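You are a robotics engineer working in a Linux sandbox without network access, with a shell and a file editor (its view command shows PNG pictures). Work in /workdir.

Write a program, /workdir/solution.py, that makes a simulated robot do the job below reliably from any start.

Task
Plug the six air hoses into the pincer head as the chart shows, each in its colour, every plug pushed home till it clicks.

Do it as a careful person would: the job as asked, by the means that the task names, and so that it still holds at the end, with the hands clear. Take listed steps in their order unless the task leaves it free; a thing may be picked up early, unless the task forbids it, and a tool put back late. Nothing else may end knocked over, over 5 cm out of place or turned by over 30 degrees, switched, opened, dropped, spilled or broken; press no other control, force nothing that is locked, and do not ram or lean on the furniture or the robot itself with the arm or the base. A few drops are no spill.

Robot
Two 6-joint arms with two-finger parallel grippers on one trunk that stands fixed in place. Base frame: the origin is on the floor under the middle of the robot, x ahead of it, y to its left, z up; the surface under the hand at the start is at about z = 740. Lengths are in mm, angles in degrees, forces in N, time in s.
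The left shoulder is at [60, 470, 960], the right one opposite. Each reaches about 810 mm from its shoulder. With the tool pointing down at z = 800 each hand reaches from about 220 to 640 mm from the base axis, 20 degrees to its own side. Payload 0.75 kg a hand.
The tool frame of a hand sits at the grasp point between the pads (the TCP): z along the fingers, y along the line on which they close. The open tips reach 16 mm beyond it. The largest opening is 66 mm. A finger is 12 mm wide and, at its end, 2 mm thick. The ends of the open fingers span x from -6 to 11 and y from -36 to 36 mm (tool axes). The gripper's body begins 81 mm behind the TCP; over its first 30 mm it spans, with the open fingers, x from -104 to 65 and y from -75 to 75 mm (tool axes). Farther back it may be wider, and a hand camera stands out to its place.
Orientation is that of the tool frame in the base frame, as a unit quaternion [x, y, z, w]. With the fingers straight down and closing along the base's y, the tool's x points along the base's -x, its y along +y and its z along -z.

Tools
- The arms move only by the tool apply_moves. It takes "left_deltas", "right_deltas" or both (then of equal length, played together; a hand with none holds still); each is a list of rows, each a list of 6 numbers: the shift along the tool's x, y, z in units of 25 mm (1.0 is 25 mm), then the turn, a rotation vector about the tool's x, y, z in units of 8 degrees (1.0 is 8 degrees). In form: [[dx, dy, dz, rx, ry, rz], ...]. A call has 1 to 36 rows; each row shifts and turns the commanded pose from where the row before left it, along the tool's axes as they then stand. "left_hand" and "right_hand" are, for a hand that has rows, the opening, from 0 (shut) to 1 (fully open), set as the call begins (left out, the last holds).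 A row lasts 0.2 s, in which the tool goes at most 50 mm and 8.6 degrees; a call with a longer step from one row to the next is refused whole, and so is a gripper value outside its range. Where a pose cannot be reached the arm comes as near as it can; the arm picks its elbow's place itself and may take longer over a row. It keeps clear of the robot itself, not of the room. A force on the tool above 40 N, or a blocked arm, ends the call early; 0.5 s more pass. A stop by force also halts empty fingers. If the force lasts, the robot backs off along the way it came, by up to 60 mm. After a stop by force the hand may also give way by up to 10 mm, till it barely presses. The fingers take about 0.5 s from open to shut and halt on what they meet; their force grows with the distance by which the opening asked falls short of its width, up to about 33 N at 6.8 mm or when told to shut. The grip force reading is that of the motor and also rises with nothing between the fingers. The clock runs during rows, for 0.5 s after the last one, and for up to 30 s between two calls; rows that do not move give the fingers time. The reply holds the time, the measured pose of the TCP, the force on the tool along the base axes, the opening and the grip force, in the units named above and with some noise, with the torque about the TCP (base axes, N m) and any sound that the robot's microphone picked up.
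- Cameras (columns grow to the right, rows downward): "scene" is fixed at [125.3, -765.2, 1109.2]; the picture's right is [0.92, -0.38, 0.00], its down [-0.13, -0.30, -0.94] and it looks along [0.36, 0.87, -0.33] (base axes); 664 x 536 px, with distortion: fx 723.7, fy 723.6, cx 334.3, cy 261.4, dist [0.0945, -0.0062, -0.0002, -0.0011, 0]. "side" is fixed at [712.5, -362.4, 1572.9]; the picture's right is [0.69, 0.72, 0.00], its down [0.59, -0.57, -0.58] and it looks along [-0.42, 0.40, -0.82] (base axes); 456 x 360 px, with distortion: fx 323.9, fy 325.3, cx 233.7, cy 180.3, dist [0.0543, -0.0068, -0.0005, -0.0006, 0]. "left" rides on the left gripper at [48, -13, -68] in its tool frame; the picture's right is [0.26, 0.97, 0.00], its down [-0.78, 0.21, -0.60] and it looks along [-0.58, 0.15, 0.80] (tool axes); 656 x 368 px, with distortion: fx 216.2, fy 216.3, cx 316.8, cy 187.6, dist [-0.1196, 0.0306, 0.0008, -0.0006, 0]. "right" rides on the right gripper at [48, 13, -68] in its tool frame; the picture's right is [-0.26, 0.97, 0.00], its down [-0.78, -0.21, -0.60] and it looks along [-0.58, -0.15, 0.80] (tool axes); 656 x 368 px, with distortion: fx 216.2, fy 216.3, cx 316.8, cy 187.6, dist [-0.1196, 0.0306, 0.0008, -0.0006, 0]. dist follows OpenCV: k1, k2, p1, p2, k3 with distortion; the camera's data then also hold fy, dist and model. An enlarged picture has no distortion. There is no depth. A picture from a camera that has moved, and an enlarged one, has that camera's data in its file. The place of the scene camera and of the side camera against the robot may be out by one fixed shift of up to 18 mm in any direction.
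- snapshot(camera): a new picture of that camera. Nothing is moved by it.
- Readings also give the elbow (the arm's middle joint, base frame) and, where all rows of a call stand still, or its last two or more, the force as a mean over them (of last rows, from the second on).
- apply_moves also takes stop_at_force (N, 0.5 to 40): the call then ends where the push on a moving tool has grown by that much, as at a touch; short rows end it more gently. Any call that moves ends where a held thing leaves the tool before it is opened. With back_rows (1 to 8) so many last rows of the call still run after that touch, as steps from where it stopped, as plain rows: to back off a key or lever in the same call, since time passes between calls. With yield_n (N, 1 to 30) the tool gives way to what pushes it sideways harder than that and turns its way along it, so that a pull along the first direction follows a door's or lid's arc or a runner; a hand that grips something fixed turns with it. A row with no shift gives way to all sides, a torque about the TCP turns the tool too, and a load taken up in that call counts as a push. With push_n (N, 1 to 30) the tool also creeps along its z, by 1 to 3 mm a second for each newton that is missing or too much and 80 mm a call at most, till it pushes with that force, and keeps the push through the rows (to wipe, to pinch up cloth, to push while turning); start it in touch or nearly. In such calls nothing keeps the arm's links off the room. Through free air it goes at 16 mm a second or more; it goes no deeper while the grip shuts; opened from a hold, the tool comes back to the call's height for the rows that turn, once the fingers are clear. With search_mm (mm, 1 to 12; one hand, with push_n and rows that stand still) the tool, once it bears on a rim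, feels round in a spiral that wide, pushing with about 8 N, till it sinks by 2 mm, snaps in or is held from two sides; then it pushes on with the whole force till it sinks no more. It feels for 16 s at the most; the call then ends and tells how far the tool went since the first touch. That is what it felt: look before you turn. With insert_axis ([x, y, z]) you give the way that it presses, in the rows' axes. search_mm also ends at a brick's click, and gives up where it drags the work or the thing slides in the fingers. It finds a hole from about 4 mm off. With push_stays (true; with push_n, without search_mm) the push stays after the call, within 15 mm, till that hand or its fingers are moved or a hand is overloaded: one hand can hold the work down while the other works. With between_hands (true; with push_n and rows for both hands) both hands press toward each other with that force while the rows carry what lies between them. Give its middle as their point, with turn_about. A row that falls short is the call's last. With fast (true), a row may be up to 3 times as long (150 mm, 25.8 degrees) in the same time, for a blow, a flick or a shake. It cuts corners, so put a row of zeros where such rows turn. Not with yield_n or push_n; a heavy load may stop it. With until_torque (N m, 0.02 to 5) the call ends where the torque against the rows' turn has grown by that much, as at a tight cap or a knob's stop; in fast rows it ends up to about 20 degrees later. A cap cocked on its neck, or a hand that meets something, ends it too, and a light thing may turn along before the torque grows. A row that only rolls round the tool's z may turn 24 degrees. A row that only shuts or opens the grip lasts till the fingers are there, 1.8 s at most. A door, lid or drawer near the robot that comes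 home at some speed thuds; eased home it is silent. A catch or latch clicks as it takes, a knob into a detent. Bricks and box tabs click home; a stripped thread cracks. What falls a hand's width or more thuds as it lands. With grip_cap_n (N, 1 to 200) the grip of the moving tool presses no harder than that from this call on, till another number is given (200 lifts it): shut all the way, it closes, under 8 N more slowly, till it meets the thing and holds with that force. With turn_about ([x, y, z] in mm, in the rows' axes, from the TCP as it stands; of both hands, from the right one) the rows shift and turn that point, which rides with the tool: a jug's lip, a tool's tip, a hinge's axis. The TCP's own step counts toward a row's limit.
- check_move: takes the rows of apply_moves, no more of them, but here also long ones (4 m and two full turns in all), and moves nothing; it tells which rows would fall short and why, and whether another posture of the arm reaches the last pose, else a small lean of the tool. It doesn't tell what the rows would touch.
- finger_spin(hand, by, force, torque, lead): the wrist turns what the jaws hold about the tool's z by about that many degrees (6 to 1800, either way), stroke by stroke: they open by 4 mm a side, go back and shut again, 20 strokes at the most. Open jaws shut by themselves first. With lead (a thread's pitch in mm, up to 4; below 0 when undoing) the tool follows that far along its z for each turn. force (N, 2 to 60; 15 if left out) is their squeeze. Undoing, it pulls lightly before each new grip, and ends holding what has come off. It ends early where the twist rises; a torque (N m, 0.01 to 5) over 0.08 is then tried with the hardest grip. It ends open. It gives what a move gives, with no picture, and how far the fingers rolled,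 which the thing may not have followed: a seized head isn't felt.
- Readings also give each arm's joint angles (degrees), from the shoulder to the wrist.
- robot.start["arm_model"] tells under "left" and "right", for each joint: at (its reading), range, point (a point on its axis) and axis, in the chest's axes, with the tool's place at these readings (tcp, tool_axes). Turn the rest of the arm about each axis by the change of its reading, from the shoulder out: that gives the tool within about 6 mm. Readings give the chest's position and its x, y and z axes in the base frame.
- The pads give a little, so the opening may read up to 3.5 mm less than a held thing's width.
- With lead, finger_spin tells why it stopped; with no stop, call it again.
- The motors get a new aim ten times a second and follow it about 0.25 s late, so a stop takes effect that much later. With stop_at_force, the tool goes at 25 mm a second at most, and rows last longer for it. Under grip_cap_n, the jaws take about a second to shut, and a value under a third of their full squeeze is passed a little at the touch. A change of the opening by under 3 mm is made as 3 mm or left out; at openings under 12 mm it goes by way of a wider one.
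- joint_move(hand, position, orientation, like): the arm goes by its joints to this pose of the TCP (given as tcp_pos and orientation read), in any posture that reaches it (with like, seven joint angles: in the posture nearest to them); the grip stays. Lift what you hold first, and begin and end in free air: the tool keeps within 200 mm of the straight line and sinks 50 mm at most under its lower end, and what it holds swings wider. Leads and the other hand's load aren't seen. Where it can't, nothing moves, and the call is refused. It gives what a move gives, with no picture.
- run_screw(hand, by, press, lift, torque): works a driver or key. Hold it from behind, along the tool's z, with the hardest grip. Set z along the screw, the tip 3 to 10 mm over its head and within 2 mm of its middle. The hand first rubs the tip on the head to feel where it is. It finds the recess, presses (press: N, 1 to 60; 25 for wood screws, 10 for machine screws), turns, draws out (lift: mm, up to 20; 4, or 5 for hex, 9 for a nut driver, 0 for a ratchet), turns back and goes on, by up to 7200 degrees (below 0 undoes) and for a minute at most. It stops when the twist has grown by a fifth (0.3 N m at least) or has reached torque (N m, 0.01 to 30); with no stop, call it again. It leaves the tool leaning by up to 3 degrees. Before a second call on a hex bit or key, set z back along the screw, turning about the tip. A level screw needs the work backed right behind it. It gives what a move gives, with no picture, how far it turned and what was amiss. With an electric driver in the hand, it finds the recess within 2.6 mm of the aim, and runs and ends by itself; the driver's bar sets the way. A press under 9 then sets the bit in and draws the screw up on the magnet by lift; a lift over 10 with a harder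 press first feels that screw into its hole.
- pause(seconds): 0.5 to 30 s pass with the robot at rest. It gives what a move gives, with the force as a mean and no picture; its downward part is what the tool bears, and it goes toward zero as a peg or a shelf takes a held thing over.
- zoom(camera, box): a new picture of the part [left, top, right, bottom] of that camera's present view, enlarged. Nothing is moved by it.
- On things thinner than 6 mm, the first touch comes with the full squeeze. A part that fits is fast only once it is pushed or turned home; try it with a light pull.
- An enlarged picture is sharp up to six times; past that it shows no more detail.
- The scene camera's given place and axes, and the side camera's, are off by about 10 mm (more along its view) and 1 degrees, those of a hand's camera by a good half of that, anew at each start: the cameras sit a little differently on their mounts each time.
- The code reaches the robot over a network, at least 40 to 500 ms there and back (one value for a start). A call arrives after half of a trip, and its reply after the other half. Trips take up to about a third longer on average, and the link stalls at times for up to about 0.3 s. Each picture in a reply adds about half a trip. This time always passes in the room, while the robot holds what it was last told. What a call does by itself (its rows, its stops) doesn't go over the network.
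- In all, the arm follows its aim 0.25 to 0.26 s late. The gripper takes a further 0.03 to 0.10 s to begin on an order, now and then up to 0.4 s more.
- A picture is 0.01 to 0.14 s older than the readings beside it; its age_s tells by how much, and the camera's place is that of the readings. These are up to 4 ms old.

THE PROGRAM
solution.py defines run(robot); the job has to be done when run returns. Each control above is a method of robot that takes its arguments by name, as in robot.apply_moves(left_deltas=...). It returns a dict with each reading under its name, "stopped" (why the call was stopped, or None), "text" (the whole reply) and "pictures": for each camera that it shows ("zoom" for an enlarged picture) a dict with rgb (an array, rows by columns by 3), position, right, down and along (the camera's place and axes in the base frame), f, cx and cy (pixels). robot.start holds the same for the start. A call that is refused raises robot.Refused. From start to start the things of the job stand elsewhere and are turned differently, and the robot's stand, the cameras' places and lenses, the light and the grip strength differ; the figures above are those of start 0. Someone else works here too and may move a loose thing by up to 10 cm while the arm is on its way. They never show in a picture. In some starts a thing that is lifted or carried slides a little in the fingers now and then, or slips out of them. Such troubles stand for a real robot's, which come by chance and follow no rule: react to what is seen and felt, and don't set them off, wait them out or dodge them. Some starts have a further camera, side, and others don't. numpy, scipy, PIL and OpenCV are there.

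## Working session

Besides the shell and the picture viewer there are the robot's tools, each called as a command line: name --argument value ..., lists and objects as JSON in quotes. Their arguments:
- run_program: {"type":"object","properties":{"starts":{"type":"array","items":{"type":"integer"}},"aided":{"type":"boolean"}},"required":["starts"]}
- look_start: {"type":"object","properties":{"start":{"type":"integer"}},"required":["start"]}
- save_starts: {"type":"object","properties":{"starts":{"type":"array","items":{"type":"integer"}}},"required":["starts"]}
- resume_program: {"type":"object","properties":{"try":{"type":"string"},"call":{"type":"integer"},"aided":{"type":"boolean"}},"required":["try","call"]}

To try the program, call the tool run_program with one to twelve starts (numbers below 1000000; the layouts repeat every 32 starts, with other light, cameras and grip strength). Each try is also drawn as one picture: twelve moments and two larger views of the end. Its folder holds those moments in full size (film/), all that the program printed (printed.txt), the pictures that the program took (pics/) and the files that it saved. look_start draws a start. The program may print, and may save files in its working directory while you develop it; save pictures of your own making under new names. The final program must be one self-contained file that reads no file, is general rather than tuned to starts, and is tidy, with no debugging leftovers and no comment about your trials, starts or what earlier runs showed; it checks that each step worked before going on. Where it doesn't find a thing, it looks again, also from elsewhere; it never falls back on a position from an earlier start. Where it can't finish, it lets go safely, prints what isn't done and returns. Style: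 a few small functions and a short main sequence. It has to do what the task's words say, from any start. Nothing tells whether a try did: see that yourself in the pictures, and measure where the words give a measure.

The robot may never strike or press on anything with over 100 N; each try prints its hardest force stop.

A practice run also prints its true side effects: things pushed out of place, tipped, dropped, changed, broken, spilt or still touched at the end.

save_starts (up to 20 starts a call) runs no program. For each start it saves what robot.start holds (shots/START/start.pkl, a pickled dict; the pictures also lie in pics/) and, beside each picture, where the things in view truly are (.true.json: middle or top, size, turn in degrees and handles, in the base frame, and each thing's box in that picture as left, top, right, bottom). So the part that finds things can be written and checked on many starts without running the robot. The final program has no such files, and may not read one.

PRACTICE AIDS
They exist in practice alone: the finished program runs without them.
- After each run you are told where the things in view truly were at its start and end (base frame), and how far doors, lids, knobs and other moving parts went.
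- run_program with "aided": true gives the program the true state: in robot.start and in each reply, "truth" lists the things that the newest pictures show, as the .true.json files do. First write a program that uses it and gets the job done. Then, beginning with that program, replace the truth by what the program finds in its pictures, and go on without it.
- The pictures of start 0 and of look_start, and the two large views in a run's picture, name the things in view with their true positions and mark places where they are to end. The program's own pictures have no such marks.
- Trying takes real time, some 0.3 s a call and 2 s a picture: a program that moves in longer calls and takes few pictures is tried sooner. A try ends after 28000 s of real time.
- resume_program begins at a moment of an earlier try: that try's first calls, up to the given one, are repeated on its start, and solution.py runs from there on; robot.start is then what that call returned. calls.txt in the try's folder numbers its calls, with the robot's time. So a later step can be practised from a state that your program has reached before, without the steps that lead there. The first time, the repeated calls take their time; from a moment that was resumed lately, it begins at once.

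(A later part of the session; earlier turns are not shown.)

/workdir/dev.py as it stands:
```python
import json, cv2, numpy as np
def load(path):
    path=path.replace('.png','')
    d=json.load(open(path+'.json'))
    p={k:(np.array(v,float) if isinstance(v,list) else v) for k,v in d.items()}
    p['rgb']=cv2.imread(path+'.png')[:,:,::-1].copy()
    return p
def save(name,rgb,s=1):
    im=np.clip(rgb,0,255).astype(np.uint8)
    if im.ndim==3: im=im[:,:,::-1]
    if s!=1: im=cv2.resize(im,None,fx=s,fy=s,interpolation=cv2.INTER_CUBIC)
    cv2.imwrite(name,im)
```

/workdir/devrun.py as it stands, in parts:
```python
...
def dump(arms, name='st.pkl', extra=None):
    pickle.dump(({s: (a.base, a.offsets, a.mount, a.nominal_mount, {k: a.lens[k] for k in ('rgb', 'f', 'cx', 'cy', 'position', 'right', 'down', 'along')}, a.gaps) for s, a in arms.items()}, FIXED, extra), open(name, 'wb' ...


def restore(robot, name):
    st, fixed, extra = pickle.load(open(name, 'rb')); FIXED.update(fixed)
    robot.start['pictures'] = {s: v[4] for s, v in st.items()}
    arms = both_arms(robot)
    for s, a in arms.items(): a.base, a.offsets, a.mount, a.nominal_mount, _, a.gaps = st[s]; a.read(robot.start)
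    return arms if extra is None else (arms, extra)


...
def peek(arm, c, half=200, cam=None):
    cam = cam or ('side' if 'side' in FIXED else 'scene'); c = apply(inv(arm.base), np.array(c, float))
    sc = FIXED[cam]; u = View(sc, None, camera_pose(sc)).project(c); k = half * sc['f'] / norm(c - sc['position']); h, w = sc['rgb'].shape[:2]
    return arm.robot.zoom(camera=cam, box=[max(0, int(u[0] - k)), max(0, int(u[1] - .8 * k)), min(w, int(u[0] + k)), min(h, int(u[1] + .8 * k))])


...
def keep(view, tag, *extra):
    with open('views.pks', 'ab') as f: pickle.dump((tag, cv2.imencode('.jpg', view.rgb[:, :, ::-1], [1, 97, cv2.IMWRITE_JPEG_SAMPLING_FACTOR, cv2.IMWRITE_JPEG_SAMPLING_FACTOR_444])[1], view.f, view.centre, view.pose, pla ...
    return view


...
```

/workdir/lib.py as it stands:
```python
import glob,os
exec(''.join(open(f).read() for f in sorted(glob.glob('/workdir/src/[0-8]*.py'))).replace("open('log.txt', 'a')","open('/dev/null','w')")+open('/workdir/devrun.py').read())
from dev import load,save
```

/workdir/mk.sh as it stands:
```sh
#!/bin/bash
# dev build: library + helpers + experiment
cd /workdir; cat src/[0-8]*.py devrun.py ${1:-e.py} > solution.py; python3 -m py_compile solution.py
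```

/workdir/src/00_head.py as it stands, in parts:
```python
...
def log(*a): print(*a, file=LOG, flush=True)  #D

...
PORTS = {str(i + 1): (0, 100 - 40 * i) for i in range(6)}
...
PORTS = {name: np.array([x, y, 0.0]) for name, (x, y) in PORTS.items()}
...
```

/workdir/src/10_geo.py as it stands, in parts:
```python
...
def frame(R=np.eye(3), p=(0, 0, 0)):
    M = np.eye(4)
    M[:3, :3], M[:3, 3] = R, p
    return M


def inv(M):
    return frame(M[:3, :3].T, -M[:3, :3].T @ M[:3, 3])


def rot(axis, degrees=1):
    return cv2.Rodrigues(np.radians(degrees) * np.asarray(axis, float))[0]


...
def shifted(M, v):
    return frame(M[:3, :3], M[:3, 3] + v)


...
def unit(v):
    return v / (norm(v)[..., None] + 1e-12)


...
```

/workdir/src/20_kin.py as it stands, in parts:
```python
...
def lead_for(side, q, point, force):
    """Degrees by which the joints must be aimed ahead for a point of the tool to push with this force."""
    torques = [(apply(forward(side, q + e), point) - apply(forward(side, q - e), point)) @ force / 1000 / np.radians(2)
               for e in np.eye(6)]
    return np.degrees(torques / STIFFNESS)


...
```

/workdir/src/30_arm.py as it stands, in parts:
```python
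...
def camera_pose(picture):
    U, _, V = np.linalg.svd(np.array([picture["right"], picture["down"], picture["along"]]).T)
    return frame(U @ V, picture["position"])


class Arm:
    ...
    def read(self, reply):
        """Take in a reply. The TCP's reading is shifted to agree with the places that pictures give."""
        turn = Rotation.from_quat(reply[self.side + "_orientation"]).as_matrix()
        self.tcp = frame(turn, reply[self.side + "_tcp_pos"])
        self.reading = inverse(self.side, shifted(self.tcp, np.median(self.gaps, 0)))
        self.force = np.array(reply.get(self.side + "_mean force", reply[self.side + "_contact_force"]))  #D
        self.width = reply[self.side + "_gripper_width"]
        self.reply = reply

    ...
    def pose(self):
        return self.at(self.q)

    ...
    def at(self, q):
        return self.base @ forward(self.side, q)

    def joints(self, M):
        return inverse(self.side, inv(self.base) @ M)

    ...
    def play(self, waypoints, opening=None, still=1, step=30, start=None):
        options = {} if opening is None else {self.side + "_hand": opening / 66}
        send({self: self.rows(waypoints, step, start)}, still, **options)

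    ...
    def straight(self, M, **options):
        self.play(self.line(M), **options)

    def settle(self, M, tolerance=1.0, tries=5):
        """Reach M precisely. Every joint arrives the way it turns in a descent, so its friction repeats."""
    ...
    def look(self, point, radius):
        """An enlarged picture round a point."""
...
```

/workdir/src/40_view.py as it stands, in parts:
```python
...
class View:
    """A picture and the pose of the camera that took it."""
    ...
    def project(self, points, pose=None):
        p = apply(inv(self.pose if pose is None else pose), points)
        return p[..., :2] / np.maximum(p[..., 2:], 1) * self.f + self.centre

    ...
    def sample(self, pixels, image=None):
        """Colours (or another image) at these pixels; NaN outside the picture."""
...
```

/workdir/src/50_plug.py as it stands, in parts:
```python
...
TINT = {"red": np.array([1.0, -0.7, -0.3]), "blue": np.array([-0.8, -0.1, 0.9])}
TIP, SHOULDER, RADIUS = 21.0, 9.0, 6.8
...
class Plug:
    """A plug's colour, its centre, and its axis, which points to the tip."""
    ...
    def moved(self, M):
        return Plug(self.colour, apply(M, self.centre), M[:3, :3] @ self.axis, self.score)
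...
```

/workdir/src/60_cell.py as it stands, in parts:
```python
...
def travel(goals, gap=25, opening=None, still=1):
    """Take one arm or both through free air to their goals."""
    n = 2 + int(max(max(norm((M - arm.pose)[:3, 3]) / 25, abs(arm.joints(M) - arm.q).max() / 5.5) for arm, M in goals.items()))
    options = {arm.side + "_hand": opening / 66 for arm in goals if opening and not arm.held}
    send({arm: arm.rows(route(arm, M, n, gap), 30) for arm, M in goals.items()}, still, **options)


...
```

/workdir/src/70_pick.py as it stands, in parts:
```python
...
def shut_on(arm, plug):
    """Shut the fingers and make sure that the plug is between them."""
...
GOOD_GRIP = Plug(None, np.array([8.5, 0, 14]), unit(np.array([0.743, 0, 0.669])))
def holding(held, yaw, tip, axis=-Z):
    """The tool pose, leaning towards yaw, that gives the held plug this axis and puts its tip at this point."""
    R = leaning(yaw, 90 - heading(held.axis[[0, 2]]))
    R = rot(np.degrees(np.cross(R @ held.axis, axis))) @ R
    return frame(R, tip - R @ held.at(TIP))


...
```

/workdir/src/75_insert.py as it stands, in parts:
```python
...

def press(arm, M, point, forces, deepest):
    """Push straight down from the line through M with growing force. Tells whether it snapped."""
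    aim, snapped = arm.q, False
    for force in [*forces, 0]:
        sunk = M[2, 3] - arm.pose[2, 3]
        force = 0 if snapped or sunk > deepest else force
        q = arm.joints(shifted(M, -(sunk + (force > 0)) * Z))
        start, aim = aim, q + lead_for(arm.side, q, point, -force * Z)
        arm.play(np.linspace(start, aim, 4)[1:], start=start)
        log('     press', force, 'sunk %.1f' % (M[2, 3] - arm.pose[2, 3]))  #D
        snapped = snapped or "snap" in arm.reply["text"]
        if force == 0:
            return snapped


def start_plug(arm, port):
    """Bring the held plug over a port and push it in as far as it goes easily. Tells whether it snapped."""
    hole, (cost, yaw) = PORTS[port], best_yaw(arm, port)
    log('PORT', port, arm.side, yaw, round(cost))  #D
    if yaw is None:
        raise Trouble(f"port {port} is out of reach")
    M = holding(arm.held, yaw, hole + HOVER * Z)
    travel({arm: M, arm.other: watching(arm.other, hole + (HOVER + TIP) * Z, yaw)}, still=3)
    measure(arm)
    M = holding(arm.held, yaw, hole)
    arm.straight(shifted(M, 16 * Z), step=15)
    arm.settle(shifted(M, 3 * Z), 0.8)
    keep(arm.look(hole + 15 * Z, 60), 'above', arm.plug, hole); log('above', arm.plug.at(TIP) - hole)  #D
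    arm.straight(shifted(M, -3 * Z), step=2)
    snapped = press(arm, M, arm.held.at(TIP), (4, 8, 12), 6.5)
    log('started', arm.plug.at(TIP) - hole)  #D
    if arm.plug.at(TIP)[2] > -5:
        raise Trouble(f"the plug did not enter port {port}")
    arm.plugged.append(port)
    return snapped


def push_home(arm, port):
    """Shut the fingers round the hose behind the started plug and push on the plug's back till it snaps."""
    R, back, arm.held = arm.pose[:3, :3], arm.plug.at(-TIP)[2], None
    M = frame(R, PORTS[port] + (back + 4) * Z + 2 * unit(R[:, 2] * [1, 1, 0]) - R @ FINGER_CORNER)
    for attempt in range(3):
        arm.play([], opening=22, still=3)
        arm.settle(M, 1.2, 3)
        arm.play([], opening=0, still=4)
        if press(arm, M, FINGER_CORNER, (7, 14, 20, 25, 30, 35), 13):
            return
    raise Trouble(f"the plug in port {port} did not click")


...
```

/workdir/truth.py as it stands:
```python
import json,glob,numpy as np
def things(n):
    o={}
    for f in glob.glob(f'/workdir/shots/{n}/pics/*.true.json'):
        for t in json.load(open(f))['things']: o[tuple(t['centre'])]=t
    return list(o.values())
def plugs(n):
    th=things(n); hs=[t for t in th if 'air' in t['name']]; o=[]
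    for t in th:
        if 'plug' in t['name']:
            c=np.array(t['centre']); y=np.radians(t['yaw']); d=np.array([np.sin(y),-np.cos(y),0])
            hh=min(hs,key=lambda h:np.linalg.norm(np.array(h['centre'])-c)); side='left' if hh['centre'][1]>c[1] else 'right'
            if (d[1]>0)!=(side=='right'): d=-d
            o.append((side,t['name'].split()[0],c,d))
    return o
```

```bash
cd /workdir; for s in 0 1 3 6 9 28; do echo $s; awk '/^PORT/{p=$0} /  press/{l=l" "$2":"$4} /snap/{l=l" SNAP"} /^HOME|^TROUBLE/{if(l!="")print substr(p,6) l; l=""}' runs/030_start$s/log.txt | sed 's/ 4:.* 12:[-0-9.]* 0:/ /' | cut -c1-210; done
```

```text
0
TOE red right 90 5 7.7 7:3.8 14:4.4 SNAP 20:8.2 0:7.2
3 left -20 14 4:5.4 8:7.2 0:7.3 7:2.4 14:3.4 20:4.1 25:4.1 30:6.8 SNAP 35:8.2 0:6.6
TOE blue right 90 28 7.4 7:2.1 14:3.8 SNAP 20:8.6 0:5.9
5 left 0 26 4:3.5 8:6.6 0:6.7 7:3.6 14:5.0 SNAP 20:9.0 0:7.7
LEFT red left -80 12 7.3 7:1.3 14:3.0 20:4.0 25:5.2 30:5.7
2 right 10 81 4:3.4 8:6.8 0:6.9 7:3.5 14:4.6 20:5.4 SNAP 25:9.1 0:7.4
RIGHT red right 90 20 6.7 7:2.7 14:4.3 20:6.7 SNAP 25:9.4 0:6.7
4 left 0 123 7.9 7:1.4 14:3.4 20:4.0 SNAP 25:7.4 0:4.4
LEFT blue left -100 28 8.0 7:2.5 14:3.4 SNAP 20:7.9 0:6.1
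1 right 30 139 8.0 7:2.1 14:3.6 20:4.4 25:6.7 SNAP 30:8.2 0:5.8
RIGHT blue right 100 31 7.9 7:2.2 14:4.3 SNAP 20:8.2 0:6.3
6 left 0 83 7.1 7:1.2 14:3.6 20:3.9 25:3.9 30:4.0 35:4.0 0:-1.5 7:1.2 14:2.9 20:3.9 25:4.3 30:4.3 35:4.3 0:-1.8 7:1.6 14:3.9 20:4.4 25:4.4 30:4.5 35:4.5 0:-1.4
1
TOE red right 60 9 1.1
TOE red right 70 9 1.4
TOE red left -80 3 7.3 7:2.9 14:4.3 20:5.3 SNAP 25:9.1 0:6.7
3 right 60 26 0.5
3 right 30 22 7.1 7:2.5 14:4.8 SNAP 20:8.3 0:4.9
3
TOE red right 90 5 8.0 7:2.8 14:3.7 SNAP 20:8.5 0:6.5
3 left -20 14 4:4.0 8:6.7 0:6.7 7:2.3 14:4.6 20:5.7 SNAP 25:9.7 0:6.9
TOE blue left -90 31 4:4.7 8:6.7 0:6.7 7:3.7 14:5.1 SNAP 20:9.8 0:7.9
5 right 90 14 4:3.8 8:6.8 0:6.9 7:2.3 14:5.1 SNAP 20:9.9 0:7.4
6
TOE red right 90 4 7.5 7:1.9 14:3.4 SNAP 20:8.7 0:6.3
3 left -20 14 6.9 7:3.2 14:4.6 20:5.2 SNAP 25:8.6 0:7.3
TOE blue left -90 33 7.7 7:3.6 14:3.9 SNAP 20:8.0 0:7.5
5 right 90 14 4:5.1 8:6.9 0:7.0 7:1.9 14:4.4 SNAP 20:8.5 0:5.8
LEFT red left -90 12 7.6 7:2.1 14:3.5 SNAP 20:8.1 0:6.5
2 right 0 74 7.1 7:2.1 14:3.9 20:4.2 25:4.8 SNAP 30:8.7 0:6.2
RIGHT red right 90 19 8.1 7:1.8 14:3.7 SNAP 20:8.1 0:5.6
4 left 0 127 7.7 7:1.0 14:3.1 20:3.6 SNAP 25:7.6 0:5.3
LEFT blue left -100 30 4:5.5 8:6.7 0:6.8 7:1.6 14:3.9 20:5.0 SNAP 25:9.1 0:6.1
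1 right 0 80 4:4.0 8:6.6 0:6.7 7:2.6 14:5.0 20:5.5 SNAP 25:9.4 0:7.2
RIGHT blue right 110 30 7.7 7:3.1 14:4.3 SNAP 20:8.6 0:6.2
6 left -30 142 7.5 7:2.9 14:4.0 SNAP 20:7.5 0:6.2
9
TOE red right 80 4 4:4.2 8:6.7 0:6.7 7:1.9 14:4.8 20:6.1 SNAP 25:10.1 0:7.1
3 left -20 15 4:5.2 8:6.9 0:7.0 7:2.8 14:4.5 20:5.5 SNAP 25:9.5 0:7.8
TOE blue left -50 98 7.0 7:3.6 14:4.7 20:5.0 25:5.3 30:5.2 35:5.3 0:2.7 7:1.8 14:3.2 20:4.5 25:5.2 30:5.4 35:5.6 0:2.0 7:5.6 14:5.9 20:6.1 25:6.2 30:6.5 35:6.6 0:5.8
5 right 80 14 4:3.6 8:6.6 0:6.6 7:3.3 14:5.3 SNAP 20:10.1 0:8.0
LEFT red left -80 12 4:4.7 8:6.7 0:6.8 7:3.2 14:5.2 20:5.9 SNAP 25:9.4 0:7.4
2 right 0 71 4:4.3 8:6.6 0:6.5 7:4.0 14:5.3 20:8.2 SNAP 25:10.2 0:8.6
RIGHT red right 90 20 7.3 7:3.7 14:4.8 SNAP 20:9.3 0:7.5
4 left -20 136 4:5.9 8:7.5 0:7.6 7:3.7 14:4.5 SNAP 20:9.1 0:7.9
LEFT blue left -80 36 6.6 7:-0.6 14:1.5 20:3.5 SNAP 25:7.8 0:3.8
1 right 0 89 7.8 7:4.1 14:4.7 SNAP 20:9.0 0:8.2
RIGHT blue right 90 31 4:4.6 8:6.5 0:6.4 7:3.3 14:5.0 SNAP 20:9.0 0:7.6
6 left -60 235 0.6
6 left -60 235 1.1
6 left -60 238 -0.1
28
TOE red left -80 3 4:3.9 8:6.5 0:6.5 7:2.0 14:4.5 20:5.7 25:6.5 30:8.3 SNAP 35:10.3 0:7.3
3 right 40 20 7.8 7:2.9 14:4.3 20:4.6 25:5.0 30:5.2 35:5.2 0:2.3 7:-0.7 14:1.0 20:2.5 25:3.5 30:6.2 35:7.0 SNAP 0:2.5
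TOE blue left -90 32 7.9 7:1.8 14:4.0 SNAP 20:8.5 0:6.0
5 right 90 17 7.6 7:2.3 14:4.3 20:5.5 SNAP 25:9.2 0:7.0
LEFT red left -70 12 4:4.8 8:7.2 0:7.2 7:1.2 14:3.9 SNAP 20:8.9 0:6.0
2 right 60 155 0.6
2 right 60 150 1.0
2 left -70 53 7.5
```

```bash
cd /workdir; cat > t.py <<'E'
from truth import *
for n in range(32):
    th=things(n)
    hd=[t for t in th if 'head' in t['name'] or 'pincer' in t['name']]
    if n==0: print([(t['name'],t['centre']) for t in th if 'plug' not in t['name']])
    P=sorted(plugs(n),key=lambda p:(p[0],p[2][0]))
    h=hd[0]
    print(n,np.round(h['centre'][:2]).astype(int),round(h['yaw']),' '.join('%s%d,%d,%d'%(p[1][0],p[2][0],p[2][1],np.degrees(np.arctan2(p[3][1],p[3][0]))) for p in P[1::2]))
E
python3 t.py; tail -3 runs/030_start28/printed.txt | cut -c1-300
```

```text
[('blue air hose', [282.0, 370.0, 743.0]), ('red air hose', [422.0, 379.0, 743.0]), ('red air hose', [524.0, 373.0, 743.0]), ('red air hose', [289.0, -278.0, 744.0]), ('blue air hose', [322.0, -270.0, 744.0]), ('blue air hose', [503.0, -278.0, 743.0])]
  File "solution.py", line 269, in send
    raise Trouble(reply["stopped"] or "a plug slipped out of the fingers")
<run_path>.Trouble: stopped in row 6 (left hand): the held thing left the tool; the commanded pose is now the measured oneTraceback (most recent call last):
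  File "/workdir/t.py", line 7, in <module>
    h=hd[0]
      ~~^^^
IndexError: list index out of range
```

```bash
cd /workdir; cat > t.py <<'E'
from lib import *
import truth
from dev import load
print(set(t['name'] for t in truth.things(0)))
for n in range(32):
    P=sorted(truth.plugs(n),key=lambda p:(p[0],p[2][0]))
    print(n,' '.join('%s%d,%d,%d'%(p[1][0],p[2][0],p[2][1],np.degrees(np.arctan2(p[3][1],p[3][0]))) for p in P[1::2]))
E
python3 t.py; grep -h "^cal left" runs/030*/log.txt | cut -c1-40
```

```text
{'blue air hose', 'red air hose', 'blue hose plug', 'red hose plug'}
0 b312,273,-84 r427,278,-100 r576,287,-72 r269,-177,147 b376,-183,70
1 b350,297,-64 r502,353,-70 r585,330,-68 r406,-132,92 b491,-115,105
2 b270,133,-124 r405,170,-65 r518,129,-93 r292,-291,90 b377,-310,92
3 b248,180,-107 r368,192,-116 r509,204,-95 r265,-314,87 b363,-250,83
4 b305,184,-117 r500,292,-91 r254,-95,108 r423,298,122 b475,-150,89
5 b390,339,-120 b432,322,-112 r574,285,-89 r386,-152,85 b528,-168,83
6 b320,190,-114 r420,207,-98 r512,146,-114 r298,-239,77 b426,-311,93
7 b262,246,-113 r364,289,-117 r535,246,-121 r308,-146,92 b422,-203,80
8 b310,140,-103 r444,206,-113 r612,209,-115 r352,-281,53 b427,-207,74
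9 b406,176,-68 r491,138,-90 r585,146,-128 r391,-294,101 b508,-252,77
10 b296,282,-74 r418,257,-79 r572,243,-70 r257,-230,106 b394,-249,71
11 b355,169,-104 r452,169,-80 r570,179,-99 r336,-290,94 b427,-244,94
12 b255,238,-107 r363,249,-92 r516,260,-128 r254,-152,93 b367,-205,83
13 b303,241,-71 r432,212,-105 r529,257,-8 r343,-238,154 b446,-234,74
14 b356,240,-100 r465,190,-89 r590,248,-89 r304,-149,122 b445,-210,81
15 b274,129,-79 r359,93,-101 r624,72,-69 r299,-319,117 b408,-354,105
16 b316,322,-97 r410,315,-102 r540,313,-68 r248,-103,114 b426,-115,77
17 b375,165,-79 r516,206,-106 r634,153,-109 r393,-266,111 b498,-270,86
18 b298,166,-79 r457,232,-65 r663,201,-114 r296,-150,74 b422,-239,82
19 b331,235,-108 r468,228,-55 r614,187,-110 r377,-239,92 b466,-250,105
20 b251,169,-88 r471,266,-101 r260,-189,107 r318,278,69 b424,-159,79
21 b349,110,-82 r467,140,-55 r636,97,-123 r345,-337,83 b424,-304,75
22 b356,257,-123 r526,326,-86 r639,330,-106 r426,-98,93 b484,-155,92
23 b275,320,-124 r411,307,-105 r552,308,-93 r260,-53,105 b344,-110,86
24 b364,255,-94 r454,213,-96 r639,213,-69 r355,-277,83 b447,-260,98
25 b306,138,-74 r466,156,-83 r597,168,-101 r309,-238,65 b448,-271,77
26 b372,276,-64 r471,203,-109 r557,219,-104 r370,-191,88 b432,-239,116
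27 b390,285,-84 r436,213,-74 r532,239,-60 r366,-274,52 b456,-197,98
28 b375,338,-75 r473,318,-117 r694,284,-107 r356,-120,92 b518,-145,124
29 b373,299,-78 r510,269,-111 r684,286,-81 r392,-172,71 b483,-212,88
30 b307,122,-112 r420,205,-94 r610,156,-83 r344,-276,81 b457,-314,72
31 b356,372,-46 r459,370,-58 r544,325,-58 r296,-115,92 b451,-90,99
cal left 16 [344.1  47.  782.2] [-0.9 17
cal left 15 [439.7 111.2 781.7] [-18.9 -
cal left 15 [400.    6.9 788. ] [-28.1  
cal left 10 [ 370.8 -111.   777.1] [ 24.
cal left 15 [440.6 100.4 783.9] [-18.6  
cal left 15 [334.7 -48.8 779.8] [18.7 -0
cal left 15 [340.6 -53.8 781.9] [ 9.4  5
cal left 14 [438.  -51.1 779.7] [-12.7  
```

```bash
cd /workdir; head -30 t2.py; echo ----; head -30 base.py; echo ---; head -20 m1.py; ls shots/1/pics; cat shots/1/pics/000_scene.true.json | head -c 600
```

```text
from kin import *
from dev import *
exec(open('vis0.py').read());exec(open('vis1.py').read())
from mont import mont
st,H,SC=pickle.load(open('runs/008_start6/st.pkl','rb')); off,G0,G=st['left']
ims=[]
for n in ('062','066','073','078'):
    p=load(f'runs/009_start6/pics/{n}_zoom.png'); im=p['rgb'].copy()
    d=np.array([np.cos(np.radians(42)),0,np.sin(np.radians(42))]); c=np.array([0,0,11.5])+6*d
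    for dc in ([2,1,-2],[-1,-1,3],[0,0,0]):
        c1,d1,*s=fit_plug(p,G,'red',c+dc,d,held=True,dbg=im if dc[0]==0 else None)
        print(n,c1-c,np.degrees([np.arctan2(d1[2],d1[0]),d1[1]]),'tip',c1+21*d1-c-21*d,s)
    ims.append(im[:,:,::-1])
for n,P in (('049',[(420,207,-8,'red'),(472,164,-23,'red'),(320,190,-24,'blue'),(512,146,-23,'red')]),('056',[(420,207,-8,'red')])):
    p=load(f'runs/009_start6/pics/{n}_zoom.png'); im=p['rgb'].copy()
    C=fk('left',ik('left',campose(p)@inv(G0),np.array([17,30,110,60,50,50.]))+off)@G
    for x,y,a,col in P:
        a=np.radians(a); c1,d1,*s=fit_plug(p,C,col,[x,y,747],[np.sin(a),-np.cos(a),0],dbg=im,prior=(4,4,10,12)); print(n,c1,np.degrees([np.arctan2(d1[0],-d1[1]),d1[2]]),s)
    ims.append(im[:,:,::-1])
mont(ims,3,'v/a.png')
----
import numpy as np, cv2, pickle, time
from scipy.spatial.transform import Rotation as Rot
def pose(r, h):
    return np.array(r[h+'_tcp_pos'],float), Rot.from_quat(r[h+'_orientation']).as_matrix()
def rows_to(p0,R0,p1,R1,step=30.,turn=7.,n=None):
    rv=Rot.from_matrix(R0.T@R1).as_rotvec()
    if n is None: n=int(max(1,np.ceil(np.linalg.norm(p1-p0)/step),np.ceil(np.degrees(np.linalg.norm(rv))/turn)))
    out=[];R=R0
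    for i in range(n):
        out.append(list(R.T@(p1-p0)/n/25)+list(np.degrees(rv)/n/8))
        R=R@Rot.from_rotvec(rv/n).as_matrix()
    return out
DOWN=np.diag([-1.,1,-1])
def rz(a): return Rot.from_euler('z',a,degrees=True).as_matrix()
def ry(a): return Rot.from_euler('y',a,degrees=True).as_matrix()
def rx(a): return Rot.from_euler('x',a,degrees=True).as_matrix()
class Arm:
    def __init__(s,robot,h,r=None):
        s.robot=robot; s.h=h; s.r=r or robot.start
        s.p,s.R=pose(s.r,h); s.cp,s.cR=s.p.copy(),s.R.copy()
    def go(s,p,R,grip=None,step=30.,turn=7.,n=None,still=0,**kw):
        p=np.array(p,float)
        rows=rows_to(s.cp,s.cR,p,R,step,turn,n)+[[0]*6]*still
        a={s.h+'_deltas':rows}
        if grip is not None: a[s.h+'_hand']=grip
        r=s.robot.apply_moves(**a,**kw)
        s.cp,s.cR=p,R; s.r=r; s.p,s.R=pose(r,s.h)
        print(s.h,'t',r['time_s'],'p',s.p,'err',np.round(s.p-p,1),'rot',np.round(Rot.from_matrix(s.R@R.T).as_rotvec(degrees=True),1),'F',r[s.h+'_contact_force'],'w',r[s.h+'_gripper_width'],r[s.h+'_gripper_force'],r['stopped'])
        return r
    def zoom(s,box):
---
from dev import *
from mont import mont
import glob
out=[]
fs=sorted(glob.glob('runs/004_start0/pics/*zoom.png'))
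D={}
for f in fs:
    p=load(f); g=cv2.GaussianBlur(p['rgb'].astype(np.float32).max(2),(0,0),0.7)
    cl=cv2.morphologyEx(g,cv2.MORPH_CLOSE,cv2.getStructuringElement(cv2.MORPH_ELLIPSE,(25,25)))
    m=((g<0.68*cl)&(cl>110)).astype(np.uint8)
    im=p['rgb'].copy(); pts=[]
    for c in cv2.findContours(m,cv2.RETR_LIST,cv2.CHAIN_APPROX_NONE)[0]:
        if len(c)<10: continue
        (x,y),(a,b),t=cv2.fitEllipse(c); A=cv2.contourArea(c)
        if b>30 or a<0.4*b or abs(A/(np.pi*a*b/4)-1)>0.08: continue
        pts.append((x,y,a,b)); cv2.circle(im,(int(x),int(y)),12,(0,255,0),1); cv2.putText(im,str(len(pts)-1),(int(x)+10,int(y)+20),0,.5,(255,255,0),1)
    D[f]=pts; out.append(im[:,:,::-1])
    R=np.array([p['right'],p['down'],p['along']]).T
    s=''
    for x,y,a,b in pts:
000_left.json
000_left.png
000_left.true.json
000_right.json
000_right.png
000_right.true.json
000_scene.json
000_scene.png
000_scene.true.json
000_side.json
000_side.png
000_side.true.json
{"time_s": 0.0, "things": [{"name": "blue air hose", "centre": [288.0, 377.0, 743.0], "corners": [[341.0, 316.0, 747.0], [280.0, 440.0, 743.0], [245.0, 427.0, 739.0], [302.0, 296.0, 747.0]], "top_z": 747.0, "box": [193, 269, 246, 292]}, {"name": "blue hose plug", "centre": [311.0, 278.0, 747.0], "size": [14.0, 14.0, 42.0], "yaw": -154.0, "tilt": 90, "foot_top_z": [739.0, 754.0], "box": [218, 290, 233, 302]}, {"name": "blue hose plug", "centre": [350.0, 297.0, 747.0], "size": [14.0, 14.0, 42.0], "yaw": -154.0, "tilt": 90, "foot_top_z": [739.0, 754.0], "box": [244, 285, 259, 298]}, {"name": "red
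```

```bash
cd /workdir; cat > t.py <<'E'
from lib import *
heads={}
for n in range(32):
    st=pickle.load(open(f'shots/{n}/start.pkl','rb')); out=[]
    for cam,p in st['pictures'].items():
        K=np.array([[p['f'],0,p['cx']],[0,p['fy'],p['cy']],[0,0,1]])
        im=cv2.undistort(p['rgb'],K,np.array(p['dist'],float))
        v=View(dict(p,rgb=im),None,camera_pose(p))
        # score head placements by red / blue rings
        ring=np.array([rot(Z,a)@X*8.5 for a in range(0,360,45)])
        G=np.array([(x,y,a) for x in range(270,480,3) for y in range(-150,150,3) for a in range(-12,13,3)])
        if cam in('side','scene'): continue
        sc=np.zeros(len(G))
        for name,h in PORTS.items():
            if ' ' not in name: continue
            c,s=np.cos(np.radians(G[:,2])),np.sin(np.radians(G[:,2]))
            P=np.c_[G[:,0]+c*h[0]-s*h[1],G[:,1]+s*h[0]+c*h[1],783+0*c][:,None]+ring
            col=v.sample(v.project(P)); t=np.nan_to_num(col@TINT[name.split()[1]]/(col.mean(-1)+20))
            sc+=np.clip(t,0,0.6).mean(1)
        out.append((round(sc.max(),1),*G[sc.argmax()]))
    heads[n]=max(out); print(n,*max(out)[1:],'(%.1f)'%max(out)[0],end=' | ')
pickle.dump(heads,open('heads.pkl','wb'))
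E
python3 t.py
```

```text
0 336 42 3 (1.5) | 1 270 -54 12 (1.6) | 2 363 102 -12 (1.2) | 3 366 123 -3 (1.4) | 4 411 60 3 (1.7) | 5 276 60 12 (1.3) | 6 336 -54 0 (1.8) | 7 336 75 0 (1.4) | 8 369 0 0 (1.3) | 9 270 108 -12 (1.4) | 10 345 6 0 (1.4) | 11 402 -138 0 (1.0) | 12 354 42 0 (1.5) | 13 396 105 3 (1.3) | 14 387 -84 0 (1.3) | 15 333 -96 -3 (1.6) | 16 333 93 6 (1.7) | 17 270 -87 0 (1.5) | 18 351 -15 -3 (1.4) | 19 408 -21 -3 (1.4) | 20 330 45 3 (1.8) | 21 357 147 12 (1.3) | 22 318 -150 12 (1.5) | 23 336 -15 6 (1.3) | 24 360 9 3 (1.2) | 25 390 144 6 (1.3) | 26 387 -93 -3 (1.3) | 27 393 87 3 (1.2) | 28 276 -60 12 (1.5) | 29 270 108 -6 (1.4) | 30 381 -123 -6 (1.3) | 31 402 108 -3 (1.4) | 
```

```bash
cd /workdir; sed -i "s/if cam in('side','scene'): continue/if cam not in('side','scene'): continue/; s/np.clip(t,0,0.6).mean(1)/np.clip(t-np.nan_to_num((lambda c:c@TINT[name.split()[1]]\/(c.mean(-1)+20))(v.sample(v.project(P+0.7*ring)))),-0.1,0.3).mean(1)/" t.py; python3 t.py
```

```text
0 300 36 0 (0.8) | 1 426 72 0 (0.7) | 2 342 -129 0 (0.9) | 3 348 -30 0 (0.9) | 4 384 60 0 (0.9) | 5 435 63 0 (1.2) | 6 354 -42 0 (1.0) | 7 339 72 0 (0.8) | 8 396 6 0 (0.7) | 9 435 -48 0 (0.7) | 10 357 -30 0 (0.7) | 11 381 -60 0 (0.9) | 12 351 54 0 (0.5) | 13 387 6 0 (1.0) | 14 411 -6 0 (0.8) | 15 321 -117 0 (0.8) | 16 354 111 0 (0.9) | 17 345 -150 -9 (0.5) | 18 396 -39 0 (0.6) | 19 393 -9 0 (1.0) | 20 336 36 0 (1.0) | 21 387 -96 0 (0.6) | 22 429 96 0 (1.3) | 23 357 105 0 (0.5) | 24 408 15 0 (0.8) | 25 387 -39 0 (0.9) | 26 408 -24 0 (0.5) | 27 390 -3 0 (0.7) | 28 447 102 0 (0.9) | 29 447 33 0 (0.7) | 30 390 -57 0 (0.9) | 31 372 84 0 (0.8) | 
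```

```bash
cd /workdir; grep -h "out of reach" runs/030*/log.txt | sed 's/.*q \[/[/' | cut -c1-330 | awk '{k=$1 $2 $3; if(!(k in s)){s[k]=1; print}}' | head -40
```

```text
[ 80  57  68 -72  67 118] w 12.4  left hand out of reach, approached as far as the arm can: row 3 (row 3: the arm would meet the robot's body; short by 4.0 mm and 0.0 degrees) stops so far: 1, the hardest at 44 N
[ 79  54  68 -71  67 116] w 2.2  left hand out of reach, approached as far as the arm can: row 3 (row 3: the arm would meet the robot's body; short by 4.0 mm and 0.0 degrees) stops so far: 1, the hardest at 44 N
[ 79  55  68 -71  67 116] w 2.2  left hand out of reach, approached as far as the arm can: row 1 (row 1: the arm would meet the robot's body; short by 4.0 mm and 0.0 degrees) stops so far: 1, the hardest at 44 N
[ 80  55  68 -71  67 116] w 2.5  left hand out of reach, approached as far as the arm can: row 3 (row 3: the arm would meet the robot's body; short by 4.0 mm and 0.0 degrees) stops so far: 1, the hardest at 44 N
[  3  17 153  85  42  15] w 23.8  right hand out of reach, approached as far as the arm can: row 1 (row 1: the arm would meet the robot's body; short by 10.0 mm and 1.0 degrees)
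[  3  15 154  86  41  15] w 23.8  right hand out of reach, approached as far as the arm can: row 1 (row 1: the arm would meet the robot's body; short by 14.0 mm and 2.0 degrees)
[  3  16 154  87  41  14] w 23.8  right hand out of reach, approached as far as the arm can: row 2 (row 2: the arm would meet the robot's body; short by 5.0 mm and 0.0 degrees)
[  3  18 153  87  41  13] w 24.6  right hand out of reach, approached as far as the arm can: row 2 (row 2: the arm would meet the robot's body; short by 3.0 mm and 0.0 degrees)
```

```bash
cd /workdir; awk '/PORT TOE blue left/{c++} c>=1' runs/030_start9/log.txt | grep -v press | cut -c1-120 | sed -n '1p;10,52p'; echo; awk '/PORT LEFT red left/{c++} c>=1' runs/030_start0/log.txt | grep -v press | cut -c1-120 | sed -n '12,25p'
```

```text
PORT TOE blue left -50 98
above [-0.2 -0.   3.7]
   l 524.7 p [125.3   8.2  35. ] e [ 0.1 -0.3  2.5] F [ 2.5 -0.3  1.9] q [ 44  62  47  10  26 -14] w 12.4 
   l 526.3 p [124.3   9.5  31.7] e [ 3.1 -2.5 10.7] F [-6.2  7.2  7.1] q [ 44  62  47  10  26 -13] w 12.4 
   l 527.9 p [124.4   9.7  29. ] e [ 7.5 -6.  23.9] F [ 0.2  1.4 11.7] q [ 44  62  47  11  26 -13] w 12.4 
   l 529.6 p [124.5   9.8  28.6] e [12.2 -9.8 38.7] F [-2.6  4.1 15.9] q [ 44  62  47  12  26 -14] w 12.4 
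   l 531.3 p [124.9   8.5  28.4] e [-0.3  0.1 -0.2] F [-10.2  10.3   5.2] q [ 44  62  47  11  26 -13] w 12.4 
started [-0.5 -0.  -7.1]
   l 534.0 p [125.9   9.3  27.9] e [ 1.   0.8 -0.5] F [ 0.1 -0.1  0.4] q [ 44  63  47  11  26 -14] w 22.3 
   l 536.5 p [126.2   1.3  54.7] e [-3.7 -1.5 -2.1] F [-0.8  1.9  2.4] q [ 45  62  42   9  31 -11] w 22.5 
   l 539.0 p [131.3   2.2  55.7] e [ 1.4 -0.5 -1. ] F [ 0.6 -0.6  2.1] q [ 44  63  41   9  31 -12] w 22.5 
   l 541.5 p [129.1   2.   55.5] e [-0.8 -0.7 -1.3] F [ 3.7 -2.8  1.3] q [ 44  62  42   9  31 -12] w 22.5 
   l 543.3 p [128.6   1.5  55.2] e [-0.5 -0.5 -0.3] F [ 1.1 -0.1  1.8] q [ 44  62  42   9  31 -12] w 2.2 
   l 545.0 p [128.1   2.3  53.2] e [ 4.7 -6.3 21.7] F [ 4.9 -5.2  9. ] q [ 44  62  42   9  31 -12] w 2.2 
   l 546.6 p [127.4   3.5  52. ] e [ 11.2 -11.6  44.7] F [ 1.3 -1.3 15.9] q [ 44  62  42  10  31 -12] w 2.2 
   l 548.3 p [127.2   4.1  51.7] e [ 17.6 -17.1  64.1] F [ 4.2 -3.9 21.7] q [ 44  62  42   9  32 -12] w 2.2 
   l 550.0 p [127.    4.5  51.4] e [ 23.2 -21.9  79.2] F [-2.3  3.6 26.9] q [ 44  62  42   9  32 -12] w 2.2 
   l 551.7 p [126.3   5.2  51.5] e [ 28.6 -26.9  94.5] F [ 0.9 -1.4 30.5] q [ 44  62  42   9  32 -12] w 2.2 
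   l 553.4 p [126.2   5.3  51.4] e [ 34.8 -32.7 108.8] F [ 4.6 -5.1 33.4] q [ 44  62  42   9  33 -11] w 2.2 
   l 555.6 p [130.1   1.4  54. ] e [ 0.2 -1.3  2.6] F [ 1.6 -1.9  2.4] q [ 44  63  41   9  31 -11] w 2.2 
   l 557.3 p [131.1   2.4  53.4] e [ 1.   1.  -0.6] F [ 2.9 -1.9  1.9] q [ 44  63  41   9  31 -11] w 22.2 
   l 559.8 p [129.    4.5  51.9] e [-0.9  1.8 -4.9] F [ 5.5 -5.   1.3] q [ 44  62  42   9  31 -11] w 22.2 
   l 562.3 p [131.2   1.2  62.2] e [ 1.4 -1.5  5.5] F [ 2.9 -2.5  1.4] q [ 44  62  41   9  31 -11] w 22.2 
   l 564.7 p [129.8   2.   58. ] e [-0.1 -0.7  1.3] F [-1.3  1.2  2.3] q [ 44  62  41   9  31 -12] w 22.2 
   l 566.6 p [130.2   2.2  57.2] e [ 0.4  0.2 -0.8] F [-1.9  2.3  2.5] q [ 44  62  41   9  31 -11] w 1.9 
   l 568.2 p [127.9   2.7  55. ] e [ 4.5 -5.9 21.5] F [-0.7  0.9  9.7] q [ 44  62  42  10  31 -12] w 2.1 
   l 569.8 p [127.4   3.8  53.5] e [ 11.1 -11.3  44.4] F [ 8.8 -7.1 15.1] q [ 44  62  42   9  31 -12] w 1.9 
   l 571.5 p [126.4   4.2  52.2] e [ 16.7 -16.8  63.1] F [ 2.8 -2.4 20.7] q [ 44  62  42   9  32 -12] w 2.1 
   l 573.2 p [125.8   4.9  51.5] e [ 22.  -21.5  78.8] F [ 14.7 -12.8  25.2] q [ 44  62  42   9  32 -12] w 2.1 
   l 574.9 p [125.5   5.1  51.3] e [ 27.8 -27.   94.2] F [10.4 -8.7 31.2] q [ 44  62  42   9  32 -12] w 2.2 
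   l 576.6 p [124.9   5.8  51.2] e [ 33.5 -32.2 108.8] F [10.3 -9.9 35.4] q [ 44  62  42   9  33 -12] w 2.1 
   l 578.8 p [129.1   1.3  54.7] e [-0.8 -1.4  3.5] F [-5.3  5.6  4.5] q [ 45  62  42   9  30 -12] w 2.1 
   l 580.9 p [129.    1.2  54.8] e [-0.1 -0.1  0.1] F [-1.4  1.5  0.3] q [ 45  62  42   9  30 -12] w 22.1 
   l 583.4 p [130.3   4.6  56.7] e [ 0.4  1.9 -0. ] F [ 2.1 -1.2  1.9] q [ 44  62  42   9  31 -11] w 22.1 
   l 585.6 p [129.3   3.1  53. ] e [-0.6  0.4 -3.8] F [-5.   5.3  2. ] q [ 44  63  41   9  31 -12] w 22.1 
   l 588.1 p [128.6   3.3  53.2] e [-1.3  0.5 -3.6] F [ 2.2 -0.9  2. ] q [ 44  62  42   8  31 -11] w 22.1 
   l 590.2 p [128.4   3.   53.1] e [-0.2 -0.3 -0.1] F [ 1.4 -1.1  1.3] q [ 45  62  42   8  31 -11] w 2.5 
   l 591.8 p [127.4   3.4  51.1] e [ 4.1 -5.3 21.7] F [-6.8  7.2  8.5] q [ 44  62  42   9  31 -12] w 2.5 
   l 593.5 p [127.1   4.   50.8] e [ 11.  -11.2  45.5] F [-4.9  4.8 15.7] q [ 44  62  42  10  32 -12] w 2.5 
   l 595.1 p [127.1   4.3  50.6] e [ 17.6 -16.9  64.1] F [-7.1  7.7 21.9] q [ 44  63  41   9  33 -12] w 2.5 
   l 596.8 p [126.9   4.8  50.5] e [ 23.2 -21.7  79.4] F [ 4.2 -2.4 24.6] q [ 44  63  41  10  33 -13] w 2.5 
   l 598.4 p [126.5   5.   50.2] e [ 28.9 -27.1  94.1] F [-1.5  1.  29.9] q [ 44  63  41   9  33 -12] w 2.5 
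   l 600.0 p [126.4   5.3  50.1] e [ 35.1 -32.7 108.8] F [ 11.8 -11.4  34.4] q [ 44  63  41  10  33 -12] w 2.5 
   l 602.3 p [130.2   2.5  51. ] e [ 0.3 -0.3  0.9] F [ 4.7 -3.6  3.4] q [ 44  63  42  10  30 -12] w 2.5 

   l 734.6 p [65.8 97.4 29.7] e [ 5.7 -8.  16.2] F [-1.9  2.1 17.6] q [  30   29  115   87   34 -128] w 12.4 
   l 736.1 p [65.8 97.2 29.7] e [-0.1 -0.6 -0. ] F [-0.5  0.9  3.5] q [  29   29  115   88   34 -128] w 12.4 
started [ 0.2 -0.5 -7.3]
   l 737.5 p [65.5 97.2 28.7] e [-0.3 -0.  -1. ] F [1.  0.3 2.4] q [  30   29  115   89   34 -129] w 22.6 
   l 739.8 p [66.3 98.9 57.5] e [0.2 0.3 1.1] F [ 1.5 -0.3  2.1] q [  29   25  115   81   35 -121] w 22.6 
   l 741.5 p [66.4 98.8 57. ] e [ 0.1 -0.2 -0.5] F [0.9 0.5 3. ] q [  29   25  115   81   35 -121] w 2.8 
   l 743.0 p [66.3 98.9 55.1] e [ 3.4 -3.9  8.8] F [0.1 1.1 9.5] q [  29   25  115   81   34 -121] w 2.8 
   l 744.5 p [66.4 99.  53.4] e [ 7.  -8.  18.7] F [ 0.5  0.  17.4] q [  29   25  115   82   34 -122] w 2.8 
   l 746.0 p [66.4 98.9 52.4] e [ 10.1 -11.9  27.4] F [-1.5 -0.4 23.7] q [  29   25  115   82   34 -123] w 2.8 
   l 747.5 p [65.  97.8 51.2] e [ 11.4 -16.2  33.9] F [-1.3  0.9 27.8] q [  30   25  115   82   34 -123] w 2.8 
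   l 749.0 p [64.6 97.5 50.7] e [ 13.7 -19.8  41.1] F [-4.7  0.  35.9] q [  30   25  116   83   33 -123] w 2.8 
   l 750.4 p [64.7 96.3 53.3] e [ 16.5 -24.4  50.7] F [-1.8  1.7  4.8] q [  30   25  116   83   34 -124] w 2.8 stopped i
TROUBLE stopped in row 4 (left hand): the force on the tool passed its limit at 44 N (the readings are from after the st
   l 753.0 p [64.2 96.4 54. ] e [-0.5  0.1  0.7] F [-0.7  0.1 -0.4] q [  30   25  116   83   34 -123] w 27.9  stops so f
```

```bash
cd /workdir; head -3 runs/030_start9/calls.txt | cut -c1-200; cat > cn.sh <<'E'
#!/bin/bash
# calls near a robot time: cn.sh run time [span]
python3 - "$@" <<'P'
import sys,re
run,t=sys.argv[1],float(sys.argv[2]); span=float(sys.argv[3]) if len(sys.argv)>3 else 2
for l in open(f'/workdir/runs/{run}/calls.txt'):
    m=re.search(r'(\d+\.\d+)',l)
    if m and abs(float(m.group(1))-t)<=span: print(l.strip()[:100])
P
E
chmod +x cn.sh; ./cn.sh 030_start9 531.3; ./cn.sh 030_start0 736.1; ./cn.sh 030_start28 851.6; ./cn.sh 030_start1 282; grep -n "PORT 4 right" -A22 runs/030_start28/log.txt | grep -v press | cut -c1-140 | tail -12
```

```text
1 4.2 s apply_moves
2 9.3 s apply_moves
3 9.7 s zoom
198 529.6 s apply_moves
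199 531.3 s apply_moves
293 734.6 s apply_moves
294 736.1 s apply_moves
295 737.5 s apply_moves
367 851.6 s apply_moves
95 282.0 s apply_moves
96 282.4 s zoom
415-   r 832.0 p [ -0.7 -25.5  40.1] e [-0.5  0.7 -0.7] F [-1.5 -1.6  4. ] q [ 48  55  58  42  42 -69] w 12.2 
416-   r 834.0 p [ -0.7 -26.   39.4] e [-0.5  0.2 -1.4] F [-2.4 -2.5  3.7] q [ 48  55  58  43  42 -69] w 12.2 
417-   r 836.1 p [  0.  -27.1  39.5] e [ 0.2 -0.9 -1.4] F [2.6 2.  2.1] q [ 48  54  59  42  42 -68] w 12.2 
418-   r 838.2 p [  1.3 -27.5  41.8] e [ 1.5 -1.3  0.9] F [ 0.1 -0.1  3.3] q [ 48  54  58  42  42 -68] w 12.2 
419-above [ 1.5 -1.4  3.9]
420-   r 840.0 p [ -0.2 -25.8  36.4] e [0.  0.4 1.6] F [-2.9 -2.8  5. ] q [ 48  55  58  43  41 -69] w 12.2 
421-   r 841.5 p [ -0.3 -25.6  34.5] e [2.5 4.  8.8] F [-2.7 -2.8  6.9] q [ 48  55  58  43  42 -70] w 12.2 
423-   r 843.0 p [ -0.6 -25.6  31.6] e [ 5.   7.5 17.5] F [ 1.9  2.4 10.9] q [ 48  55  58  43  41 -70] w 12.2 
425-   r 844.6 p [ -0.4 -25.5  30.4] e [ 8.  11.2 28.7] F [ 1.5  2.6 15.4] q [ 48  55  58  44  41 -70] w 12.2 
427-   r 846.0 p [ -0.5 -25.6  30.3] e [-0.2  0.6 -0.1] F [-6.2 -7.3  5.1] q [ 48  56  58  43  41 -70] w 12.2 
429-started [-0.1  0.6 -7.5]
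430-   r 847.3 p [ -1.6 -26.6  23.7] e [-1.2 -1.  -6.6] F [-4.2 -4.3  1.9] q [ 48  56  58  43  41 -70] w 28.6 
```

```bash
cd /workdir; cp e.py e_full.py; python3 - <<'E'
import re
s=open('src/75_insert.py').read()
a=s.index('def press('); b=s.index('def start_plug(')
s=s[:a]+'''def press(arm, M, point, forces, farthest):
    """Push down (or pull up) along the vertical through M, force by force, till the tool has gone so far or a
    snap is heard. Drift is met by a side force, so that the plug does not jam. Tells whether it snapped."""
    aim, side, snapped = arm.q, np.zeros(3), False
    for force in [*forces, 0]:
        off = arm.pose[:3, 3] - M[:3, 3]
        side = np.clip(side - 0.6 * off * [1, 1, 0], -7, 7)
        if snapped or abs(off[2]) > farthest or abs(arm.force[2]) > 35:
            force, side = 0, 0 * side
        q = arm.joints(shifted(M, (off[2] - np.sign(force)) * Z))
        start, aim = aim, q + lead_for(arm.side, q, point, side - force * Z)
        arm.play(np.linspace(start, aim, 4)[1:], start=start)
        log('     press', force, 'sunk %.1f' % (M[2, 3] - arm.pose[2, 3]), side)  #D
        snapped = snapped or "snap" in arm.reply["text"]
        if force == 0:
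            return snapped


'''+s[b:]
s=s.replace('(7, 14, 20, 25, 30, 35), 13)','(7, 12, 16, 20, 23, 26, 26, 28, 28, 30, 32, 34), 13)').replace('+ 2 * unit(R[:, 2]','+ 1 * unit(R[:, 2]')
open('src/75_insert.py','w').write(s)
s=open('src/30_arm.py').read()
s=s.replace('''reply[self.side + "_contact_force"]))  #D''','''reply[self.side + "_contact_force"]))''')
open('src/30_arm.py','w').write(s)
E
cat > e.py <<'E'


def standing(arm, port, colour='red'):
    arm.held = Plug(colour, PORTS[port] + (21 - 7.3) * Z, -Z).moved(inv(arm.pose))


def run(robot):
    t = robot.start['time_s']
    if abs(t - 531.3) < 1:
        arms = restore(robot, '/workdir/runs/030_start9/st.pkl'); arm = arms['left']; standing(arm, 'TOE blue'); push_home(arm, 'TOE blue')
    if abs(t - 736.1) < 1:
        arms = restore(robot, '/workdir/runs/030_start0/st.pkl'); arm = arms['left']; standing(arm, 'LEFT red'); push_home(arm, 'LEFT red')
    if abs(t - 851.6) < 1:
        arms = restore(robot, '/workdir/runs/030_start28/st.pkl'); arm = arms['left']
        arm.plugged += ['3', '5', 'TOE red', 'TOE blue', 'LEFT red', '4']
        print(robot.check_move(left_deltas=[[0, 0, 1, 0, 0, 0], [0, 30, 0, 0, 0, 0]]))
        plug = Plug('red', PORTS['4'] + (21 - 7.5) * Z, -Z)
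        M = holding(GOOD_GRIP, -20, plug.at(TIP))
        travel({arm: M @ frame(p=-55 * Z)}, opening=26)
        keep(arm.look(plug.centre, 60), 'stand', plug)
        arm.straight(M @ frame(p=-25 * Z), step=6)
        arm.straight(shifted(M, 6 * Z), step=6)
        arm.settle(M, 1.0)
        keep(arm.look(plug.centre, 60), 'stand', plug)
        shut_on(arm, plug)
        press(arm, arm.pose, arm.held.centre, (-3, -6, -8, -10, -12, -14, -16, -18, -18, -18), 9)
        keep(arm.look(plug.centre, 60), 'stand', arm.plug)
        peek(arm, plug.centre, 150)
E
./mk.sh
```

```text
(no output)
```

resume_program --try "030_start9" --call 199 --aided true

```text
start 9: the program ran to its end; ended at 557 s after 13 calls; force stops 0; side effects: wh plug5b is still touched; wh red hose1 is still touched; wh blue hose5 is still touched; picture: runs/031_start9/film.png
truly, at the start (base frame, mm): blue air hose middle [350.0, 261.0, 743.0]; blue hose plug middle [364.0, 160.0, 747.0], turned 21.0 degrees; blue hose plug middle [406.0, 176.0, 747.0], turned 22.0 degrees; red air hose middle [468.0, 237.0, 743.0]; red hose plug middle [447.0, 138.0, 747.0], turned 1.0 degrees; red hose plug middle [491.0, 138.0, 747.0], turned -180.0 degrees; red air hose middle [628.0, 237.0, 743.0]; red hose plug middle [551.0, 172.0, 747.0], turned -37.0 degrees; red hose plug middle [585.0, 146.0, 747.0], turned 142.0 degrees; red air hose middle [404.0, -395.0, 743.0]; red hose plug middle [350.0, -310.0, 747.0], turned -159.0 degrees; red hose plug middle [391.0, -294.0, 747.0], turned -169.0 degrees; blue air hose middle [464.0, -343.0, 743.0]; blue hose plug middle [465.0, -242.0, 747.0], turned -11.0 degrees; blue hose plug middle [508.0, -252.0, 747.0], turned -13.0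 degrees; blue air hose middle [542.0, -406.0, 743.0]
truly, at the end (base frame, mm): blue air hose middle [350.0, 261.0, 743.0]; blue hose plug middle [364.0, 160.0, 747.0], turned 21.0 degrees; blue hose plug middle [406.0, 176.0, 747.0], turned 22.0 degrees; red air hose middle [501.0, -39.0, 828.0]; red hose plug middle [505.0, -50.0, 791.0], turned 101.0 degrees; red hose plug middle [438.0, -30.0, 791.0], turned 162.0 degrees; red air hose middle [628.0, 237.0, 743.0]; red hose plug middle [551.0, 172.0, 747.0], turned -37.0 degrees; red hose plug middle [585.0, 146.0, 747.0], turned 142.0 degrees; red air hose middle [404.0, -395.0, 743.0]; red hose plug middle [350.0, -310.0, 747.0], turned -159.0 degrees; red hose plug middle [391.0, -294.0, 747.0], turned -169.0 degrees; blue air hose middle [464.0, -343.0, 743.0]; blue hose plug middle [465.0, -242.0, 747.0], turned -11.0 degrees; blue hose plug middle [508.0, -252.0, 747.0], turned -13.0 degrees; blue air hose middle [559.0, -61.0, 951.0]
```

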